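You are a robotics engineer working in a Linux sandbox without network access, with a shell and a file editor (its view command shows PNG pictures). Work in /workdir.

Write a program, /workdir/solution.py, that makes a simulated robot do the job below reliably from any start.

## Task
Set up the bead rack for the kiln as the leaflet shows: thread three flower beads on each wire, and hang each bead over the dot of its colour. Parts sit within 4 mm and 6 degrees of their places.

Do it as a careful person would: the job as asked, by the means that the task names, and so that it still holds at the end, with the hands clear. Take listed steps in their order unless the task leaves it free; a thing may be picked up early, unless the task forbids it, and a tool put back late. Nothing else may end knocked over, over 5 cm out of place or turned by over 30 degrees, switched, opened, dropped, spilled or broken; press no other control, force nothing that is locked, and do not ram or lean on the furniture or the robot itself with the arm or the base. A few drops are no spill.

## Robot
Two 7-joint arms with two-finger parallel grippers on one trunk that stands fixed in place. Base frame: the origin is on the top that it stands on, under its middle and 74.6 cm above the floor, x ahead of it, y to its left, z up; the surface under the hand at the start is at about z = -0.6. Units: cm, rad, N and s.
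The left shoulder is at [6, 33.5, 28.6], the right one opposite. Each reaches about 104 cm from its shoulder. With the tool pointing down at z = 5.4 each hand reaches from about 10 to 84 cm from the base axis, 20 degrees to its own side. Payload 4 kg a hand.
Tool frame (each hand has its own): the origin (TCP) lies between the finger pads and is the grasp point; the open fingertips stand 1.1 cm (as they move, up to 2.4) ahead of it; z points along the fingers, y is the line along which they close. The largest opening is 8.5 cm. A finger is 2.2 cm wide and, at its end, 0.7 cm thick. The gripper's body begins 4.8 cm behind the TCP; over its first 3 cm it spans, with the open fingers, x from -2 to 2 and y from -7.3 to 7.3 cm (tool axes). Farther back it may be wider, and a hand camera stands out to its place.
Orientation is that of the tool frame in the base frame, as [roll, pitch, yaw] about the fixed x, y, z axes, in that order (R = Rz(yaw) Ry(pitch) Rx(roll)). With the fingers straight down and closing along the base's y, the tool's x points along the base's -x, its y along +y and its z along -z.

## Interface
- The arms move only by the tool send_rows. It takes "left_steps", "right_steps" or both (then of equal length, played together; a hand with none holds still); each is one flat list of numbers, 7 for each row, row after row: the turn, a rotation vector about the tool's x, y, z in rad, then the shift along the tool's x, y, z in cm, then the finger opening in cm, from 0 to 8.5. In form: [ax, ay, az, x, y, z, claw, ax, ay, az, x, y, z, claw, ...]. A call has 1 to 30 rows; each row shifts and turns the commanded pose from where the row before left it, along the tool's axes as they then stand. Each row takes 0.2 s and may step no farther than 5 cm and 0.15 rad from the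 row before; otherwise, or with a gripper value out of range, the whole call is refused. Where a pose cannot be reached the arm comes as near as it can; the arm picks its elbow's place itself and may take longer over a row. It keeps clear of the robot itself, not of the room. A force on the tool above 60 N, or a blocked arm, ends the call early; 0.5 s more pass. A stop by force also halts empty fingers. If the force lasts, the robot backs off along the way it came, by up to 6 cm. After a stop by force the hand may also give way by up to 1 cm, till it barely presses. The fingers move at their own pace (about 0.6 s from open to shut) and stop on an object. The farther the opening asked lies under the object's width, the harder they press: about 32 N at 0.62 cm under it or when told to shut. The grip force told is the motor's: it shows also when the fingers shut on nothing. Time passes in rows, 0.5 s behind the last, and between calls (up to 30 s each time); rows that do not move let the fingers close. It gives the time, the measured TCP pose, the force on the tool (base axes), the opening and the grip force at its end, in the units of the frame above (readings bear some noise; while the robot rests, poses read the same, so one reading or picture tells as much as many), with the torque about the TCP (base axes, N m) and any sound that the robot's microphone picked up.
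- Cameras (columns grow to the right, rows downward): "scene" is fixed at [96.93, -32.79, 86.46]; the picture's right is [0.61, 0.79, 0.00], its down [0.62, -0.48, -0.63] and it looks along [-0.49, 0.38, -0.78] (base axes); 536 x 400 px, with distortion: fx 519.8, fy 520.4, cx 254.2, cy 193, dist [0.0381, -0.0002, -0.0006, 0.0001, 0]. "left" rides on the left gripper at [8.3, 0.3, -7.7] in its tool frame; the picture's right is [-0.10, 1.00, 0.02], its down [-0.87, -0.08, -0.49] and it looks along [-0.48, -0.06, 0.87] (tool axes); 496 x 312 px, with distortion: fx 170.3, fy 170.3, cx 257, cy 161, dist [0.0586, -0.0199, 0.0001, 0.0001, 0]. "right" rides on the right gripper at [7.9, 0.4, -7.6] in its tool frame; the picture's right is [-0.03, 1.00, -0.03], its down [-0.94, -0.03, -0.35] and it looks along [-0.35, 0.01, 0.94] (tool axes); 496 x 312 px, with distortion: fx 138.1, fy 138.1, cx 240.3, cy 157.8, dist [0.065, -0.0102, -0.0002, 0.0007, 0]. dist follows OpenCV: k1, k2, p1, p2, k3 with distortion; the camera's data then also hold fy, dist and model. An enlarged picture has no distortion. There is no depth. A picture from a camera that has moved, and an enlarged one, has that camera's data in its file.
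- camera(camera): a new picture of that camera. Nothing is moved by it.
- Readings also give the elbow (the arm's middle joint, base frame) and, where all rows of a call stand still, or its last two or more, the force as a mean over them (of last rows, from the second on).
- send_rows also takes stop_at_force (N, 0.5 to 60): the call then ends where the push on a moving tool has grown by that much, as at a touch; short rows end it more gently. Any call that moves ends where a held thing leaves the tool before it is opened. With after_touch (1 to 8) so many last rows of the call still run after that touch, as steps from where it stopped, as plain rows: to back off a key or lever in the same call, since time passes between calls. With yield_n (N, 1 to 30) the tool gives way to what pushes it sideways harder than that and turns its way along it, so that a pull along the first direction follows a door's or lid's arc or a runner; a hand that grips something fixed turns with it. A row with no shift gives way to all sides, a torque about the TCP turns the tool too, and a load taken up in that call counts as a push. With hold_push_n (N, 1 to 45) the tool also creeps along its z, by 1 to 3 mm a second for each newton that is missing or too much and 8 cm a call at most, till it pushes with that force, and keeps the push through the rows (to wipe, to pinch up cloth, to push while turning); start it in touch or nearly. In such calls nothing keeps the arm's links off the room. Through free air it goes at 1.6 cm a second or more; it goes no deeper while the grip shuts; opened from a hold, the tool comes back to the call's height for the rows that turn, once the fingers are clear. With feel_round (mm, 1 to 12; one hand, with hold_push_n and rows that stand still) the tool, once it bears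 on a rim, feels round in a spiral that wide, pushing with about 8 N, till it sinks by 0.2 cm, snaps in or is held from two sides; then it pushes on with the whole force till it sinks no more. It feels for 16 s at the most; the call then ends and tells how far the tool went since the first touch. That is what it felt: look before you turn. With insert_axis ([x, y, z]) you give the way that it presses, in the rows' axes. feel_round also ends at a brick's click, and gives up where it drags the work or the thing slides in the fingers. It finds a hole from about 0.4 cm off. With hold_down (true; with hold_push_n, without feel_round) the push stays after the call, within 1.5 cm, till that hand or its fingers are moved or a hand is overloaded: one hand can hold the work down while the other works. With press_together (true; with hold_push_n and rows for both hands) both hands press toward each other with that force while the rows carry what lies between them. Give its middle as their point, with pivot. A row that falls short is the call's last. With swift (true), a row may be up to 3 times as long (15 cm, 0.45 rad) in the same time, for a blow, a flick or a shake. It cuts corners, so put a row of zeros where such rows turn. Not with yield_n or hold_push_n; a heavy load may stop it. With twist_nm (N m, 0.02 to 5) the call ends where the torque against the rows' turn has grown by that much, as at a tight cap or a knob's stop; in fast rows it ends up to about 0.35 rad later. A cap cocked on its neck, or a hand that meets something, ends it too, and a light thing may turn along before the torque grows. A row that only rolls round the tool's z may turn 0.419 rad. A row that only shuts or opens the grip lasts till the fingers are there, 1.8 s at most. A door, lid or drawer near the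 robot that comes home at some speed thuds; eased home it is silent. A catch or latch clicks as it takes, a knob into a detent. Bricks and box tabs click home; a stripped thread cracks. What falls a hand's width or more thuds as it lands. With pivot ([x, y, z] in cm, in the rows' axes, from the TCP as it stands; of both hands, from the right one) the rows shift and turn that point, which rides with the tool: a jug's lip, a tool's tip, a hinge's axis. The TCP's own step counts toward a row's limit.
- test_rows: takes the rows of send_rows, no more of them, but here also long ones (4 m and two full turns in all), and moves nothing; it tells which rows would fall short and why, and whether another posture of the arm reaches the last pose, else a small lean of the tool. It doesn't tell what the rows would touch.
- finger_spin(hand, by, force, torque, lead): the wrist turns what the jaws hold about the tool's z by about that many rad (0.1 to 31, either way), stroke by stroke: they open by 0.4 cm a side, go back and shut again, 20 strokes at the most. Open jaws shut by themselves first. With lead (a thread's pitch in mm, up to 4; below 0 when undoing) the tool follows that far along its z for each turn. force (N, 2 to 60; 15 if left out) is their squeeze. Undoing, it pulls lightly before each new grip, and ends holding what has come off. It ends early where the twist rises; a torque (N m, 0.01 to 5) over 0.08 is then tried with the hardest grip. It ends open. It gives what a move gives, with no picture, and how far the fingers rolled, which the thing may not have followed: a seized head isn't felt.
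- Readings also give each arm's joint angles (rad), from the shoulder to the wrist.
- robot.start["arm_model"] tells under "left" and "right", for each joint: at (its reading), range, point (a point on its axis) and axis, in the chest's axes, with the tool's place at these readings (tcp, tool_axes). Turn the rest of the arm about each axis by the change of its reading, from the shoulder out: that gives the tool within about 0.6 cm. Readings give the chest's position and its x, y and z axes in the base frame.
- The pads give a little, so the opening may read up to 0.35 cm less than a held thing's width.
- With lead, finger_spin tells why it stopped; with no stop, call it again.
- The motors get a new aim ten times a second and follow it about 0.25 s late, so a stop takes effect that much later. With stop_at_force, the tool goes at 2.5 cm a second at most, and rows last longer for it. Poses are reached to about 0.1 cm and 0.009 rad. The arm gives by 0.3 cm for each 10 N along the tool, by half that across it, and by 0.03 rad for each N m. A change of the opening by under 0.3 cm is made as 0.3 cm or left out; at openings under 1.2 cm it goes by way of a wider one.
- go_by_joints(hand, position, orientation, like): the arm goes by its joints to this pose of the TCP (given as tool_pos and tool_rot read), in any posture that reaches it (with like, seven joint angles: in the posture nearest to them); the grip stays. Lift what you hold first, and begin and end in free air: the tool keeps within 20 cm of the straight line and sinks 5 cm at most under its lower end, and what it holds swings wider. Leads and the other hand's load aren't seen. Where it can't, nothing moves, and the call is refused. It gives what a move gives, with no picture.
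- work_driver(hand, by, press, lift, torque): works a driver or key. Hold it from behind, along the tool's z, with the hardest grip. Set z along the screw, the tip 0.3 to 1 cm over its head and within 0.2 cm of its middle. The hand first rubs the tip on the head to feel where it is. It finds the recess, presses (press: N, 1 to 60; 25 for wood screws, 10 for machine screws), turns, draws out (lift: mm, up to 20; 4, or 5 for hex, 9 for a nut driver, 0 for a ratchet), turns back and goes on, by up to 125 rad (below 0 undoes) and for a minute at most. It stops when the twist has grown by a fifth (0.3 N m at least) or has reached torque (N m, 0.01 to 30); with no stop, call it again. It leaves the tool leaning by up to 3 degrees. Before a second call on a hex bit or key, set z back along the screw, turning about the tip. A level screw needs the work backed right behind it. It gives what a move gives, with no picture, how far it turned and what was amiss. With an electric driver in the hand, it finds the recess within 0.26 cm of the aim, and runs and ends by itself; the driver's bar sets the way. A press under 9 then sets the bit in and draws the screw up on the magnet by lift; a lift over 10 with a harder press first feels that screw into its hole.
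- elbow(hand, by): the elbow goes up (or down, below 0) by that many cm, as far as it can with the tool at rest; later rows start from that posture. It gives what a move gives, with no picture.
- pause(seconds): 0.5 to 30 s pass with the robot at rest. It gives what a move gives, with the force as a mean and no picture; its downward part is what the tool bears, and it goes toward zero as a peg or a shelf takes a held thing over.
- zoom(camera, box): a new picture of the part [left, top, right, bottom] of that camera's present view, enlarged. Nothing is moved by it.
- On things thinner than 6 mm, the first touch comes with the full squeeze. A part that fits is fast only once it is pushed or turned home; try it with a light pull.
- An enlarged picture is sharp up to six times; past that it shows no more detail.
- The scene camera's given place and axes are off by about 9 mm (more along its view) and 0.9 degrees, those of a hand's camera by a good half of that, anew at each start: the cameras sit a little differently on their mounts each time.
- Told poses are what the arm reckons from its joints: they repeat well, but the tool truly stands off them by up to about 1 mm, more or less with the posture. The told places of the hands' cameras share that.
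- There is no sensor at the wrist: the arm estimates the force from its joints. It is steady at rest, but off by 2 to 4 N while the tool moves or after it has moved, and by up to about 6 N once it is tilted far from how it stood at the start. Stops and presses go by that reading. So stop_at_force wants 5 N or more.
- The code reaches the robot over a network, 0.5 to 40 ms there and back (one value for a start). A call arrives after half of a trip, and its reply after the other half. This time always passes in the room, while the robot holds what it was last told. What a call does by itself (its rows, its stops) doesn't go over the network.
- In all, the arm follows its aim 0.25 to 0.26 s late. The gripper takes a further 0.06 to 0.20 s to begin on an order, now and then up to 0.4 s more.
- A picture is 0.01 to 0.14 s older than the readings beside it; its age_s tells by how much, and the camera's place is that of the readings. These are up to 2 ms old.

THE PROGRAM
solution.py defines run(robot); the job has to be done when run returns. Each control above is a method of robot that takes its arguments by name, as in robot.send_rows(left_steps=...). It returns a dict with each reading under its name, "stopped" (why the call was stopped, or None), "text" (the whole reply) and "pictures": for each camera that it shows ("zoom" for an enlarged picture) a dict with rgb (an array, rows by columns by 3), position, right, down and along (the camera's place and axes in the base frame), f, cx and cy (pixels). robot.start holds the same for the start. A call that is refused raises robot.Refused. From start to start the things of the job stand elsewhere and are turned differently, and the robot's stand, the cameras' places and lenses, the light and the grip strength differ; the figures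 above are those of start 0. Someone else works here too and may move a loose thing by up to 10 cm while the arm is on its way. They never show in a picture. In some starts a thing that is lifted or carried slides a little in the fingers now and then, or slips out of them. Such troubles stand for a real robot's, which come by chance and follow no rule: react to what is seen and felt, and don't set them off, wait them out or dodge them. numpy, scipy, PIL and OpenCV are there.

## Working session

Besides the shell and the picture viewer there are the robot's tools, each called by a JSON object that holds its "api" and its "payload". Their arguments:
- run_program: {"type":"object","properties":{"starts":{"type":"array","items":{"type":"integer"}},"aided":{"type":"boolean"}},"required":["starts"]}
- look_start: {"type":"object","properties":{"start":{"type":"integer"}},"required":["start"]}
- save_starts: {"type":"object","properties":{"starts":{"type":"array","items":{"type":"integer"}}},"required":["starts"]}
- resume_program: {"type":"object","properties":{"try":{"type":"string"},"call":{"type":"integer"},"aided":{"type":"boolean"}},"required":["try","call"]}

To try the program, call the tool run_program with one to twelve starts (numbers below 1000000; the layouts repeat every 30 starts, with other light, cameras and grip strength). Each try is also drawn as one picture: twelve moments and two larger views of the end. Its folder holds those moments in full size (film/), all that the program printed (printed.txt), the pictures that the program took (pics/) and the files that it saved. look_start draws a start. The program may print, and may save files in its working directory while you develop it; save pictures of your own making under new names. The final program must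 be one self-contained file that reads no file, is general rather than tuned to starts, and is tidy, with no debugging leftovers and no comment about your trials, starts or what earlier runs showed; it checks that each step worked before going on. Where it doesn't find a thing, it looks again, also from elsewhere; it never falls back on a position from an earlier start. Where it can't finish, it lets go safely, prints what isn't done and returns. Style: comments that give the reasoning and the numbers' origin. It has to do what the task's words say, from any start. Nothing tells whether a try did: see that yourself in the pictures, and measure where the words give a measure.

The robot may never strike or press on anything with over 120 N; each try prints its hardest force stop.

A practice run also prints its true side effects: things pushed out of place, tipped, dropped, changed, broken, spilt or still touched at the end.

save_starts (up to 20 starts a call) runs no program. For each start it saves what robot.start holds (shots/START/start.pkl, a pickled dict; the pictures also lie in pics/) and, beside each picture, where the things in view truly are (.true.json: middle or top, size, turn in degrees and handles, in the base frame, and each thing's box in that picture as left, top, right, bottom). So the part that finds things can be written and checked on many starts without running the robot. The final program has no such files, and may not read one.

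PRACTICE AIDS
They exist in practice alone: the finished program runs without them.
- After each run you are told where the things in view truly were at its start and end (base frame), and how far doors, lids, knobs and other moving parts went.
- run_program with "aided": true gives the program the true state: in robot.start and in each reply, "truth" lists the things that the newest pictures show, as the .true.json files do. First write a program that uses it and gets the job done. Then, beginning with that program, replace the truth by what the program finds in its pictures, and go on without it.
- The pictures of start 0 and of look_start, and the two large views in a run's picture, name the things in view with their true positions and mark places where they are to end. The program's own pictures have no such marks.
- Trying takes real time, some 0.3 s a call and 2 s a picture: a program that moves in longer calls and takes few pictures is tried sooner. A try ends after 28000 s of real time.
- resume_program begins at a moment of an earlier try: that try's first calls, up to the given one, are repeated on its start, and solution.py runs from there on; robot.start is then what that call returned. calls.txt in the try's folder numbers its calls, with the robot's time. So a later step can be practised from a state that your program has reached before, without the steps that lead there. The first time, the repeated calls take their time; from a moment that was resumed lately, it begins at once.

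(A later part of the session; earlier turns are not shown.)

{"api": "run_program", "payload": {"starts": [0,2,7], "aided": true}}

```text
start 0: the program ran to its end; ended at 119 s after 125 calls; force stops 0; side effects: none; picture: runs/010_start0/film.png
truly, at the start (base frame, cm): notched end plate middle [45.5, -9.1, 3.5], turned -100.0 degrees; notched end plate middle [46.0, -13.0, 3.5], turned 82.0 degrees; bead wire middle [39.3, 32.9, 2.1], turned -88.0 degrees; flower bead middle [48.8, -19.4, 1.1], turned 166.0 degrees; flower bead middle [35.4, 32.9, 1.1], turned 95.0 degrees; flower bead middle [36.5, 28.8, 1.1], turned -71.0 degrees; bead wire middle [43.0, 33.0, 2.1], turned -88.0 degrees; flower bead middle [57.7, 50.5, 0.0], turned -157.0 degrees; flower bead middle [50.6, -33.5, 0.0], turned 95.0 degrees; flower bead middle [35.7, 17.3, 1.1], turned -165.0 degrees; bead wire middle [46.7, 33.2, 2.1], turned -88.0 degrees; flower bead middle [58.0, -16.7, 1.1], turned -149.0 degrees; flower bead middle [35.3, -34.2, 0.0], turned 39.0 degrees; flower bead middle [62.8, 5.4, 1.1], turned 177.0 degrees; bead rack foot middle [47.5, 8.2, 1.7], turned 92.0 degrees; bead rack board middle [49.8, 8.3, 1.1], turned 92.0 degrees
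truly, at the end (base frame, cm): notched end plate middle [45.5, -9.1, 3.5], turned -100.0 degrees; notched end plate middle [46.0, -13.0, 3.5], turned 82.0 degrees; bead wire middle [39.3, 32.9, 2.1], turned -88.0 degrees; flower bead middle [48.8, -19.4, 1.1], turned 166.0 degrees; flower bead middle [35.4, 32.9, 1.1], turned 95.0 degrees; flower bead middle [36.5, 28.8, 1.1], turned -71.0 degrees; bead wire middle [43.0, 33.0, 2.1], turned -88.0 degrees; flower bead middle [57.7, 50.5, 0.0], turned -157.0 degrees; flower bead middle [50.6, -33.5, 0.0], turned 95.0 degrees; flower bead middle [35.7, 17.3, 1.1], turned -165.0 degrees; bead wire middle [46.7, 33.2, 2.1], turned -88.0 degrees; flower bead middle [58.0, -16.7, 1.1], turned -149.0 degrees; flower bead middle [35.3, -34.2, 0.0], turned 39.0 degrees; flower bead middle [62.8, 5.4, 1.1], turned 177.0 degrees; glaze jar middle [25.1, 59.4, 4.3], turned 88.0 degrees; bead rack foot middle [47.5, 8.2, 1.7], turned 92.0 degrees
{'name': 'notched end plate', 'centre': [46.0, -13.0, 3.5], 'size': [1.3, 13.0, 6.1], 'yaw': 82.0, 'tilt': 0, 'foot_top_z': [0.5, 6.6]}, {'name': 'bead wire', 'centre': [39.3, 32.9, 2.1], 'size': [18.5, 0.4, 0.4], 'yaw': -88.0, 'tilt': 15, 'foot_top_z': [1.9, 2.4]}, {'name': 'flower bead', 'centre': [48.8, -19.4, 1.1], 'size': [2.7, 2.6, 1.3], 'yaw': 166.0, 'tilt': 0, 'foot_top_z': [0.5, 1.8]}, {'name': 'flower bead', 'centre': [35.4, 32.9, 1.1], 'size': [2.7, 2.6, 1.3], 'yaw': 95.0, 'tilt': 0, 'foot_top_z': [0.5, 1.8]}, {'name': 'flower bead', 'centre': [36.5, 28.8, 1.1], 'size': [2.7, 2.6, 1.3], 'yaw': -71.0, 'tilt': 0, 'foot_top_z': [0.5, 1.8]}, {'name': 'bead wire', 'centre': [43.0, 33.0, 2.1], 'size': [18.5, 0.4, 0.4], 'yaw': -88.0, 'tilt': 15, 'foot_top_z': [1.9, 2.4]}, {'name': 'flower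 bead', 'centre': [57.7, 50.5, 0.0], 'size': [2.7, 2.6, 1.3], 'yaw': -157.0, 'tilt': 0, 'foot_top_z': [-0.6, 0.7]}, {'name': 'flower bead', 'centre': [50.6, -33.5, 0.0], 'size': [2.7, 2.6, 1.3], 'yaw': 95.0, 'tilt': 0, 'foot_top_z': [-0.6, 0.7]}, {'name': 'flower bead', 'centre': [35.7, 17.3, 1.1], 'size': [2.7, 2.6, 1.3], 'yaw': -165.0, 'tilt': 0, 'foot_top_z': [0.5, 1.8]}, {'name': 'bead wire', 'centre': [46.7, 33.2, 2.1], 'size': [18.5, 0.4, 0.4], 'yaw': -88.0, 'tilt': 15, 'foot_top_z': [1.9, 2.4]}, {'name': 'flower bead', 'centre': [58.0, -16.7, 1.1], 'size': [2.7, 2.6, 1.3], 'yaw': -149.0, 'tilt': 0, 'foot_top_z': [0.5, 1.8]}, {'name': 'flower bead', 'centre': [35.3, -34.2, 0.0], 'size': [2.7, 2.6, 1.3], 'yaw': 39.0, 'tilt': 0, 'foot_top_z': [-0.6, 0.7]}, {'name': 'flower bead', 'centre': [62.8, 5.4, 1.1], 'size': [2.7, 2.6, 1.3], 'yaw': 177.0, 'tilt': 0, 'foot_top_z': [0.5, 1.8]}, {'name': 'glaze jar', 'centre': [25.1, 59.4, 4.3], 'size': [6.6, 6.6, 9.9], 'yaw': 88.0, 'tilt': 0, 'foot_top_z': [-0.6, 9.3]}, {'name': 'bead rack foot', 'centre': [47.5, 8.2, 1.7], 'size': [19.4, 15.7, 2.4], 'yaw': 92.0, 'tilt': 0, 'foot_top_z': [0.5, 2.9]}], 'pictures': {}}
row 1 steps farther than a row can; nothing moved
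[0, 0, -0.2] [-0.01 -0.02 -0.04]
[1, 0, 0] [ 0.03  0.02 -0.01]
[1, 0, 0] [-0.01 -0.04 -0.01]
[1, 0, 0] [ 0.   -0.06 -0.  ]
[-1, 0, 0] [ 0.05 -0.03 -0.06]
[-1, 0, 0] [ 0.01 -0.01 -0.02]
[-1, 0, 0] [ 0.04 -0.02 -0.  ]
[0, 0, 0.05] [ 0.06 -0.01 -0.03]
[0, 0, 0.05] [ 0.06 -0.01 -0.09]
[0, 0, 0.05] [ 0.03 -0.01 -0.02]
[0, 0, 0.05] [ 0.04 -0.01 -0.08]
[0, 0, -0.05] [ 0.04 -0.01 -0.03]
[0, 0, -0.05] [ 0.04 -0.01  0.02]
[0, 0, -0.05] [ 0.05 -0.01 -0.03]
real 103 s cpu 2 s

start 2: the program ran to its end; ended at 89 s after 107 calls; force stops 0; side effects: none; picture: runs/010_start2/film.png
truly, at the start (base frame, cm): notched end plate middle [56.9, -18.9, 4.4], turned 117.0 degrees; notched end plate middle [62.3, -27.8, 4.4], turned -31.0 degrees; bead wire middle [19.7, 4.0, 2.9], turned -40.0 degrees; flower bead middle [74.1, -35.8, 1.8], turned -33.0 degrees; flower bead middle [75.4, -23.7, 1.8], turned -129.0 degrees; flower bead middle [56.3, 7.2, 1.4], turned 16.0 degrees; bead wire middle [22.3, 7.0, 2.9], turned -40.0 degrees; flower bead middle [28.7, 26.7, 1.8], turned -123.0 degrees; flower bead middle [80.4, -33.5, 0.6], turned 86.0 degrees; flower bead middle [57.7, 0.1, 1.8], turned 142.0 degrees; bead wire middle [24.8, 10.0, 2.9], turned -40.0 degrees; flower bead middle [33.7, 18.9, 1.8], turned -9.0 degrees; flower bead middle [35.5, 14.8, 1.8], turned -167.0 degrees; flower bead middle [78.0, -14.6, 1.8], turned 5.0 degrees; grog cup middle [44.7, -42.1, 4.4], turned 134.0 degrees; bead rack foot middle [45.4, -7.5, 2.4], turned 140.0 degrees
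truly, at the end (base frame, cm): notched end plate middle [56.9, -18.9, 4.4], turned 117.0 degrees; notched end plate middle [62.3, -27.8, 4.4], turned -31.0 degrees; bead wire middle [19.7, 4.0, 2.9], turned -40.0 degrees; flower bead middle [74.1, -35.8, 1.8], turned -33.0 degrees; flower bead middle [75.4, -23.7, 1.8], turned -129.0 degrees; flower bead middle [56.3, 7.2, 1.4], turned 16.0 degrees; bead wire middle [22.3, 7.0, 2.9], turned -40.0 degrees; flower bead middle [28.7, 26.7, 1.8], turned -123.0 degrees; flower bead middle [80.4, -33.5, 0.6], turned 86.0 degrees; flower bead middle [57.7, 0.1, 1.8], turned 142.0 degrees; bead wire middle [24.8, 10.0, 2.9], turned -40.0 degrees; flower bead middle [33.7, 18.9, 1.8], turned -9.0 degrees; flower bead middle [35.5, 14.8, 1.8], turned -167.0 degrees; flower bead middle [78.0, -14.6, 1.8], turned 5.0 degrees; brush pot middle [77.7, -55.5, 4.9], turned -95.0 degrees; grog cup middle [44.7, -42.1, 4.4], turned 134.0 degrees
   ! 8 t=10 ['right hand out of reach, approached as far as the arm can: row 9 (row 9: the arm would meet the other arm; short by 0.9 cm and 0.07 rad)']
right [45.36 -7.51  1.16] 139.64 0.9994 [ 0.039  0.185 -0.617 -0.003  0.003 -0.012] h 2.76
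left [45.35 -7.46  1.15] 139.72 1.0013 [-0.392  0.574 -0.44  -0.001  0.001 -0.   ] h 2.75
real 80 s cpu 2 s

start 7: the program ran to its end; ended at 98 s after 95 calls; force stops 0; side effects: none; picture: runs/010_start7/film.png
truly, at the start (base frame, cm): notched end plate middle [25.0, -9.9, 3.6], turned 86.0 degrees; notched end plate middle [22.3, -15.8, 3.6], turned -93.0 degrees; bead wire middle [54.6, 23.3, 2.1], turned -136.0 degrees; flower bead middle [10.5, -15.5, 1.0], turned -2.0 degrees; flower bead middle [72.8, 5.3, 0.6], turned 17.0 degrees; flower bead middle [50.7, -16.1, 0.5], turned 75.0 degrees; bead wire middle [57.3, 20.5, 2.1], turned -136.0 degrees; flower bead middle [52.3, 30.6, -0.2], turned 58.0 degrees; flower bead middle [9.1, -19.7, 1.0], turned -19.0 degrees; flower bead middle [51.3, -9.5, 1.0], turned -12.0 degrees; bead wire middle [60.1, 17.7, 2.1], turned -136.0 degrees; flower bead middle [36.2, 10.8, 1.0], turned 130.0 degrees; flower bead middle [19.9, -29.2, 1.0], turned -175.0 degrees; flower bead middle [25.9, -31.8, 1.0], turned -118.0 degrees; bead rack leaflet middle [24.4, 24.9, 12.4], turned 37.0 degrees; bead rack foot middle [41.0, -0.6, 1.6], turned 44.0 degrees
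truly, at the end (base frame, cm): notched end plate middle [25.0, -9.9, 3.6], turned 86.0 degrees; notched end plate middle [22.3, -15.8, 3.6], turned -93.0 degrees; bead wire middle [54.6, 23.3, 2.1], turned -136.0 degrees; flower bead middle [10.5, -15.5, 1.0], turned -2.0 degrees; flower bead middle [72.8, 5.3, 0.6], turned 17.0 degrees; flower bead middle [50.7, -16.1, 0.5], turned 75.0 degrees; bead wire middle [57.3, 20.5, 2.1], turned -136.0 degrees; flower bead middle [52.3, 30.6, -0.2], turned 58.0 degrees; flower bead middle [9.1, -19.7, 1.0], turned -19.0 degrees; flower bead middle [51.3, -9.5, 1.0], turned -12.0 degrees; bead wire middle [60.1, 17.7, 2.1], turned -136.0 degrees; flower bead middle [36.2, 10.8, 1.0], turned 130.0 degrees; flower bead middle [19.9, -29.2, 1.0], turned -175.0 degrees; flower bead middle [25.9, -31.8, 1.0], turned -118.0 degrees; glaze jar middle [87.0, 31.7, 4.1], turned -55.0 degrees; glaze jar middle [8.3, -51.4, 4.1], turned 67.0 degrees
no foot in right
right [41.01 -0.54  0.36] 43.93 0.9763 [-0.405 -0.219  0.728 -0.007 -0.009 -0.005] h 1.92
no view right [ 13. -30.   0.] 0.25
no view right [  9. -20.   1.] 0
no view right [  9. -20.   1.] 0.4
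no view right [ 20. -29.   1.] 0
no view right [ 20. -29.   1.] 0.4
   ! 38 t=43 ["right hand out of reach, approached as far as the arm can: row 4 (row 4: the arm would meet the robot's body; short by 2.1 cm and 0.105 rad)"]
the right hand did not get there (out of reach) [ 28. -39.  14.]
   ! 39 t=43 ["right hand out of reach, approached as far as the arm can: row 1 (row 1: the arm would meet the robot's body; short by 1.2 cm and 0.087 rad)"]
the right hand did not get there (out of reach) [ 26. -31.  14.]
left [40.99 -0.55  0.34] 43.86 0.9757 [ 0.149  0.122  0.545 -0.002  0.004  0.007] h 1.89
real 85 s cpu 2 s
```

```bash
cd /workdir && ls -la . src dev runs
```

```text
.:
total 60
drwxr-xr-x  8 agent agent  4096 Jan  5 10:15 .
drwxr-xr-x 22 root  root   4096 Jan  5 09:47 ..
drwxr-xr-x  2 agent agent  4096 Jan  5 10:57 dev
drwxr-xr-x  2 agent agent  4096 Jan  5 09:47 pics
drwxr-xr-x 12 agent agent  4096 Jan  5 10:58 runs
drwxr-xr-x 42 agent agent  4096 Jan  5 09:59 shots
-rw-r--r--  1 agent agent 24273 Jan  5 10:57 solution.py
drwxr-xr-x  2 agent agent  4096 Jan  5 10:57 src
drwxr-xr-x  3 agent agent  4096 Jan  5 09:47 start0

dev:
total 9348
drwxr-xr-x 2 agent agent    4096 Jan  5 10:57 .
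drwxr-xr-x 8 agent agent    4096 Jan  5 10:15 ..
-rw-r--r-- 1 agent agent   25468 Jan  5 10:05 all.txt
-rw-r--r-- 1 agent agent    2892 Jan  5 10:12 base0.py
-rw-r--r-- 1 agent agent    1834 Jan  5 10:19 base1.py
-rw-r--r-- 1 agent agent     430 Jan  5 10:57 build.py
-rw-r--r-- 1 agent agent    1600 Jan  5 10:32 cal.py
-rw-r--r-- 1 agent agent    4744 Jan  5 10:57 collect.py
-rw-r--r-- 1 agent agent    2032 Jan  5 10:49 exp.py
-rw-r--r-- 1 agent agent    3624 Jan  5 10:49 exp_full.py
-rw-r--r-- 1 agent agent     466 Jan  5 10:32 fix.pkl
-rw-r--r-- 1 agent agent     792 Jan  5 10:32 geo.py
-rw-r--r-- 1 agent agent    1702 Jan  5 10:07 lay.py
-rw-r--r-- 1 agent agent   17926 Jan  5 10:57 lib.py
-rw-r--r-- 1 agent agent     431 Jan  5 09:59 m.py
-rw-r--r-- 1 agent agent    1847 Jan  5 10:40 meas.py
-rw-r--r-- 1 agent agent     794 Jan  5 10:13 mont.py
-rw-r--r-- 1 agent agent 2992286 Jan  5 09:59 mont0.png
-rw-r--r-- 1 agent agent 3053013 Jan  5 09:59 mont1.png
-rw-r--r-- 1 agent agent    1424 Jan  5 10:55 ortho.py
-rw-r--r-- 1 agent agent    1599 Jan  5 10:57 rec.py
-rw-r--r-- 1 agent agent     791 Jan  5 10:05 t.py
-rw-r--r-- 1 agent agent 2784582 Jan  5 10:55 v.png
-rw-r--r-- 1 agent agent  606225 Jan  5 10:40 v2.png

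runs:
total 48
drwxr-xr-x 12 agent agent 4096 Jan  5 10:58 .
drwxr-xr-x  8 agent agent 4096 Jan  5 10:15 ..
drwxr-xr-x  4 agent agent 4096 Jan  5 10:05 003_start5
drwxr-xr-x  3 agent agent 4096 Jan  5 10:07 004_start5
drwxr-xr-x  4 agent agent 4096 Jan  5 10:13 005_start4
drwxr-xr-x  4 agent agent 4096 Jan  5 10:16 006_start4
drwxr-xr-x  4 agent agent 4096 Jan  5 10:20 007_start4
drwxr-xr-x  4 agent agent 4096 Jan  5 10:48 008_start4
drwxr-xr-x  4 agent agent 4096 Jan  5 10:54 009_start4
drwxr-xr-x  4 agent agent 4096 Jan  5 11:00 010_start0
drwxr-xr-x  4 agent agent 4096 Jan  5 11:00 010_start2
drwxr-xr-x  4 agent agent 4096 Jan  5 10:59 010_start7

src:
total 32
drwxr-xr-x 2 agent agent  4096 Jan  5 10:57 .
drwxr-xr-x 8 agent agent  4096 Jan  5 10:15 ..
-rw-r--r-- 1 agent agent 12455 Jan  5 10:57 10_base.py
-rw-r--r-- 1 agent agent  5473 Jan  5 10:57 20_foot.py
```

```bash
cd /workdir && cat src/10_base.py
```

```text
import re

import cv2
import numpy as np
from scipy.optimize import least_squares, minimize
from scipy.spatial.transform import Rotation

# --- The kit, in cm at full size. All its parts share one scale (0.92 to 1), which is read off
# --- the spacing of the dots. Sizes are measured in rectified close-ups. Rack axes: u runs along
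# --- the wires to the robot's left, v away from the robot, heights count from the board's top.
DOT_PITCH = np.array([4.6, 5.0])
DOT_RADIUS = 0.75
FOOT_HALF = np.array([10.5, 8.5])
FOOT_TOP = 1.6
RIM_TOP = 2.6                   # the rims round the two slots
SLOT_U = 8.0
BOARD_MIDDLE = np.array([0.0, 2.5])
BOARD_HALF = np.array([42.0, 15.0])
BOARD_THICK = 1.2
PLATE_LONG, PLATE_HIGH, PLATE_THICK = 14.0, 6.6, 1.4
NOTCH_MOUTH, NOTCH_THROAT, NOTCH_DEEP = 1.6, 0.55, 1.2
WIRE_LONG, WIRE_RADIUS = 20.0, 0.19
WIRE_HUNG = FOOT_TOP + PLATE_HIGH - NOTCH_DEEP + WIRE_RADIUS
REST_MIDDLE = np.array([27.0, -4.0])    # the two notched bars on the board that offer the wires
REST_BAR_U, REST_PITCH, REST_TOP, WIRE_RESTING = 7.2, 4.0, 2.6, 1.75
REST_BAR_HALF = np.array([0.6, 6.0])
BEAD_RADIUS, BEAD_VALLEY, BEAD_THICK = 1.45, 1.12, 1.4      # six petals: tips and valleys
BEAD_HUB, BEAD_MOUTH, BEAD_BORE = 0.75, 0.5, 0.4            # radii
BEAD_SAG = BEAD_BORE - WIRE_RADIUS      # a hanging bead's middle lies this far under the wire's

# --- The robot.
ROW_SHIFT, ROW_TURN, ROWS_A_CALL = 4.5, 0.145, 30   # just inside the limits of send_rows
TRAVEL = 13.5       # TCP above the board: the fingertips pass 2.5 cm over the finished rack
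TOUCH_N = 7         # safely above the 2 to 4 N that the force reading errs by in motion
UP = np.array([0.0, 0.0, 1.0])


class Setback(Exception):
    """A step did not work; the job looks at things afresh and tries again."""


def unit(vector):
    return vector / np.maximum(np.linalg.norm(vector, axis=-1, keepdims=True), 1e-12)


def wrap(angle, period=2 * np.pi):
    return (angle + period / 2) % period - period / 2


def level(angle):
    """The level unit vector at this bearing."""
    return np.array([np.cos(angle), np.sin(angle), 0.0])


def bearing(vector):
    return np.arctan2(vector[1], vector[0])


def turn(rotation_vector):
    return cv2.Rodrigues(np.asarray(rotation_vector, float))[0]


def swing(start, end):
    """The shortest rotation vector that takes one unit vector to another."""
    axis = np.cross(start, end)
    return unit(axis) * np.arctan2(np.linalg.norm(axis), start @ end)


def downward(heading, lean=0.0):
    """Tool axes with the fingers down and the camera's side (tool x) at the heading.
    A positive lean swings the fingers out towards that side, which lifts the camera."""
    x = level(heading)
    return np.column_stack([x, np.cross(-UP, x), -UP]) @ turn([0, lean, 0])


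def fingertip(opening):
    """How far the fingertips stand ahead of the TCP. They swing on 5.7 cm links, from 2.37 cm
    when shut (felt by touch) to 1.1 cm when wide open."""
    sine = opening / 2 / 5.715 - 0.103
    return 2.37 + 5.715 * (np.sqrt(1 - sine ** 2) - 0.9947)


class Picture:
    """An enlarged picture, which is free of distortion, with its camera's corrected pose."""

    def __init__(self, data, correction):
        self.rgb = data["rgb"]
        self.focal, self.centre = data["f"], np.array([data["cx"], data["cy"]])
        self.told = told_pose(data)
        self.correct(correction)

    def correct(self, correction):
        self.eye, self.axes = corrected(*self.told, correction)
        return self

    def project(self, points):
        local = (points - self.eye) @ self.axes
        return local[..., :2] / np.maximum(local[..., 2:], 1e-3) * self.focal + self.centre

    def shows(self, points, margin=1):
        pixels = self.project(points)
        size = np.array(self.rgb.shape[1::-1])
        return np.all((pixels >= margin) & (pixels <= size - 1 - margin), axis=-1)

    def onto(self, point, height):
        """Where the line of sight through a point meets the level plane at this height."""
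        ray = point - self.eye
        return self.eye + ray * (height - self.eye[2]) / ray[..., 2:]

    def tones(self, points):
        """Lightness, redness and yellowness at a grid of places. They are logarithmic, so shade
        shifts the first and leaves the other two nearly alone."""
        pixels = self.project(points).astype(np.float32)
        rgb = cv2.remap(self.rgb.astype(np.float32), pixels[..., 0], pixels[..., 1],
                        cv2.INTER_LINEAR, borderMode=cv2.BORDER_REPLICATE)
        mix = np.float32([[0.3, 1, 0.5], [0.55, -1, 0.5], [0.15, 0, -1]])
        return np.log(rgb + 6) @ mix        # the 6 keeps the grain of dark places small


def told_pose(data):
    axes = np.column_stack([data["right"], data["down"], data["along"]])
    return np.array(data["position"], float), Rotation.from_matrix(axes).as_matrix()


def corrected(eye, axes, correction):
    """A camera's pose after a shift and a turn in its own axes."""
    return eye + axes @ correction[:3], axes @ turn(correction[3:])


def sheet(middle, across, along, half_across, half_along, step):
    """A plane grid of places: columns run across, rows along."""
    a, b = (np.arange(-round(half / step), round(half / step) + 1) * step
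            for half in (half_across, half_along))
    return middle + a[None, :, None] * across + b[:, None, None] * along


def blur(image, sigma):
    return cv2.GaussianBlur(image, (0, 0), sigma)


class Camera:
    """The fixed scene camera, and the base of a hand's camera."""

    def __init__(self, robot, name):
        self.robot, self.name = robot, name
        self.lens = robot.start["pictures"][name]
        self.correction = np.zeros(6)

    def told(self):
        return told_pose(self.lens)

    def look(self, target, radius):
        """An enlarged picture of the ball round the target, at most the sharp six times."""
        eye, axes = corrected(*self.told(), self.correction)
        lens = self.lens
        height, width = lens["rgb"].shape[:2]
        local = (target - eye) @ axes
        rim = local + radius * unit(np.cross(local, [[1, 0, 0], [-1, 0, 0], [0, 1, 0], [0, -1, 0]]))
        pixels = rim[:, :2] / np.maximum(rim[:, 2:], 1) * lens["f"] + [lens["cx"], lens["cy"]]
        pixels = np.clip(pixels, 0, [width, height])
        size = np.array([width, height])
        half = size / 2 * max(1 / 6, *(np.ptp(pixels, axis=0) / size))
        middle = np.clip((pixels.min(0) + pixels.max(0)) / 2, half, size - half)
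        box = [int(round(edge)) for edge in (*(middle - half), *(middle + half))]
        reply = self.robot.zoom(camera=self.name, box=box)
        return Picture(reply["pictures"]["zoom"], self.correction)


class Hand(Camera):
    """One arm with its gripper and camera. Both hands share the dict of newest readings."""

    def __init__(self, robot, name, readings):
        super().__init__(robot, name)
        self.readings = readings
        self.asked = min(self.opening, 8.5)
        eye, axes = told_pose(self.lens)
        self.mount = (eye - self.pos) @ self.axes, self.axes.T @ axes
        model = robot.start["arm_model"][name]
        shoulder, elbow, wrist = np.array(model["point"])[[1, 3, 5]]
        self.shoulder = shoulder + robot.start["chest position"]
        self.upper_arm = np.linalg.norm(elbow - shoulder)
        self.forearm = np.linalg.norm(wrist - elbow)
        self.length = np.linalg.norm(model["tcp"] - wrist)
        self.roll_sense = -np.sign(np.dot(model["axis"][6], model["tool_axes"][2]))
        self.side = np.sign(self.shoulder[1])

    @property
    def pos(self):
        return np.array(self.readings[self.name + "_tool_pos"], float)

    @property
    def axes(self):
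        return Rotation.from_euler("xyz", self.readings[self.name + "_tool_rot"]).as_matrix()

    @property
    def opening(self):
        return self.readings[self.name + "_opening"]

    def told(self):
        return self.pos + self.axes @ self.mount[0], self.axes @ self.mount[1]

    def posture(self, pos, axes):
        """The tool's lean (a rotation vector) and heading, and the bearing of the wrist from the
        shoulder. The last joint stands at about heading less bearing, and ends at 3.05 rad."""
        lean = swing(-UP, axes[:, 2])
        outward = bearing(pos - self.length * axes[:, 2] - self.shoulder)
        return lean, outward + wrap(bearing(turn(-lean) @ axes[:, 0]) - outward), outward

    def reaches(self, pos, axes):
        """Whether the arm gets there with its elbow up, clear of its joints' ends."""
        _, heading, outward = self.posture(pos, axes)
        roll = self.roll_sense * (heading - outward)
        line = pos - self.length * axes[:, 2] - self.shoulder
        span = np.linalg.norm(line)
        # The elbow folds to a span of 24.3 cm.
        if not 26 < span < self.upper_arm + self.forearm - 1.5 or abs(roll) > 2.5:
            return False
        line /= span
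        along = (self.upper_arm ** 2 - self.forearm ** 2 + span ** 2) / (2 * span)
        elbow = along * line + np.sqrt(self.upper_arm ** 2 - along ** 2) * unit(UP - line[2] * line)
        bend = np.arccos(np.clip(unit(span * line - elbow) @ axes[:, 2], -1, 1))
        # The arm eases its last joint by swinging the elbow outward, some 6 cm and as much again
        # for each radian. The bench may end at a wall 28 cm outside the shoulder.
        return bend < 1.9 and self.side * elbow[1] + 6 + 6 * max(roll, -0.5) < 20

    def rows(self, poses, pace=1.0):
        """Rows through these poses. The heading turns the way round that the last joint allows."""
        pos, axes = self.pos, self.axes
        lean, heading, outward = self.posture(pos, axes)
        wound = outward + self.roll_sense * self.readings[self.name + "_joint angles"][6]
        heading = wound + wrap(heading - wound)
        rows = []
        for goal, goal_axes in poses:
            goal_lean, goal_heading, _ = self.posture(goal, goal_axes)
            angle = np.linalg.norm(goal_lean - lean) + abs(goal_heading - heading)
            need = max(np.linalg.norm(goal - pos) / ROW_SHIFT / pace, angle / ROW_TURN)
            count = int(need) + 1
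            for share in np.arange(1, count + 1) / count:
                after = (turn(lean + share * (goal_lean - lean))
                         @ downward(heading + share * (goal_heading - heading)))
                rows.append([*Rotation.from_matrix(axes.T @ after).as_rotvec(),
                             *((goal - pos) / count @ axes), self.asked])
                axes = after
            pos, lean, heading = goal, goal_lean, goal_heading
        return rows

    def send(self, rows, **options):
        """Plays rows, and tells why they were stopped, if they were."""
        for first in range(0, len(rows), ROWS_A_CALL):
            steps = [float(number) for row in rows[first:first + ROWS_A_CALL] for number in row]
            reply = self.robot.send_rows(**{self.name + "_steps": steps}, **options)
            self.readings.update(reply)
            if reply["stopped"]:
                return reply["stopped"]
            if "out of reach" in reply["text"]:
                break
        return None

    def follow(self, poses, pace=1.0):
        stopped = self.send(self.rows(poses, pace))
        if stopped or np.linalg.norm(self.pos - poses[-1][0]) > 1.0:
            raise Setback(f"the {self.name} hand did not get there ({stopped or 'out of reach'})")

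    def move(self, pos, axes=None, pace=1.0, exact=False):
        """A straight move. Long ones end up to 2 mm off, which an exact one then makes good."""
        pose = pos, self.axes if axes is None else axes
        self.follow([pose], pace)
        for _ in range(2 * exact):
            askew = Rotation.from_matrix(self.axes.T @ pose[1]).magnitude()
            if np.linalg.norm(self.pos - pos) > 0.08 or askew > 0.012:
                self.follow([pose])

    def feel(self, pos, axes=None, step=0.15):
        """Creeps to a place, and tells whether a touch stopped it on the way."""
        rows = self.rows([(pos, self.axes if axes is None else axes)], step / ROW_SHIFT)
        return self.send(rows, stop_at_force=TOUCH_N) is not None

    def grip(self, opening):
        """Sets the fingers, and gives the opening that they came to."""
        self.asked = float(np.clip(opening, 0, 8.5))
        self.send([[0, 0, 0, 0, 0, 0, self.asked]])
        return self.opening
```

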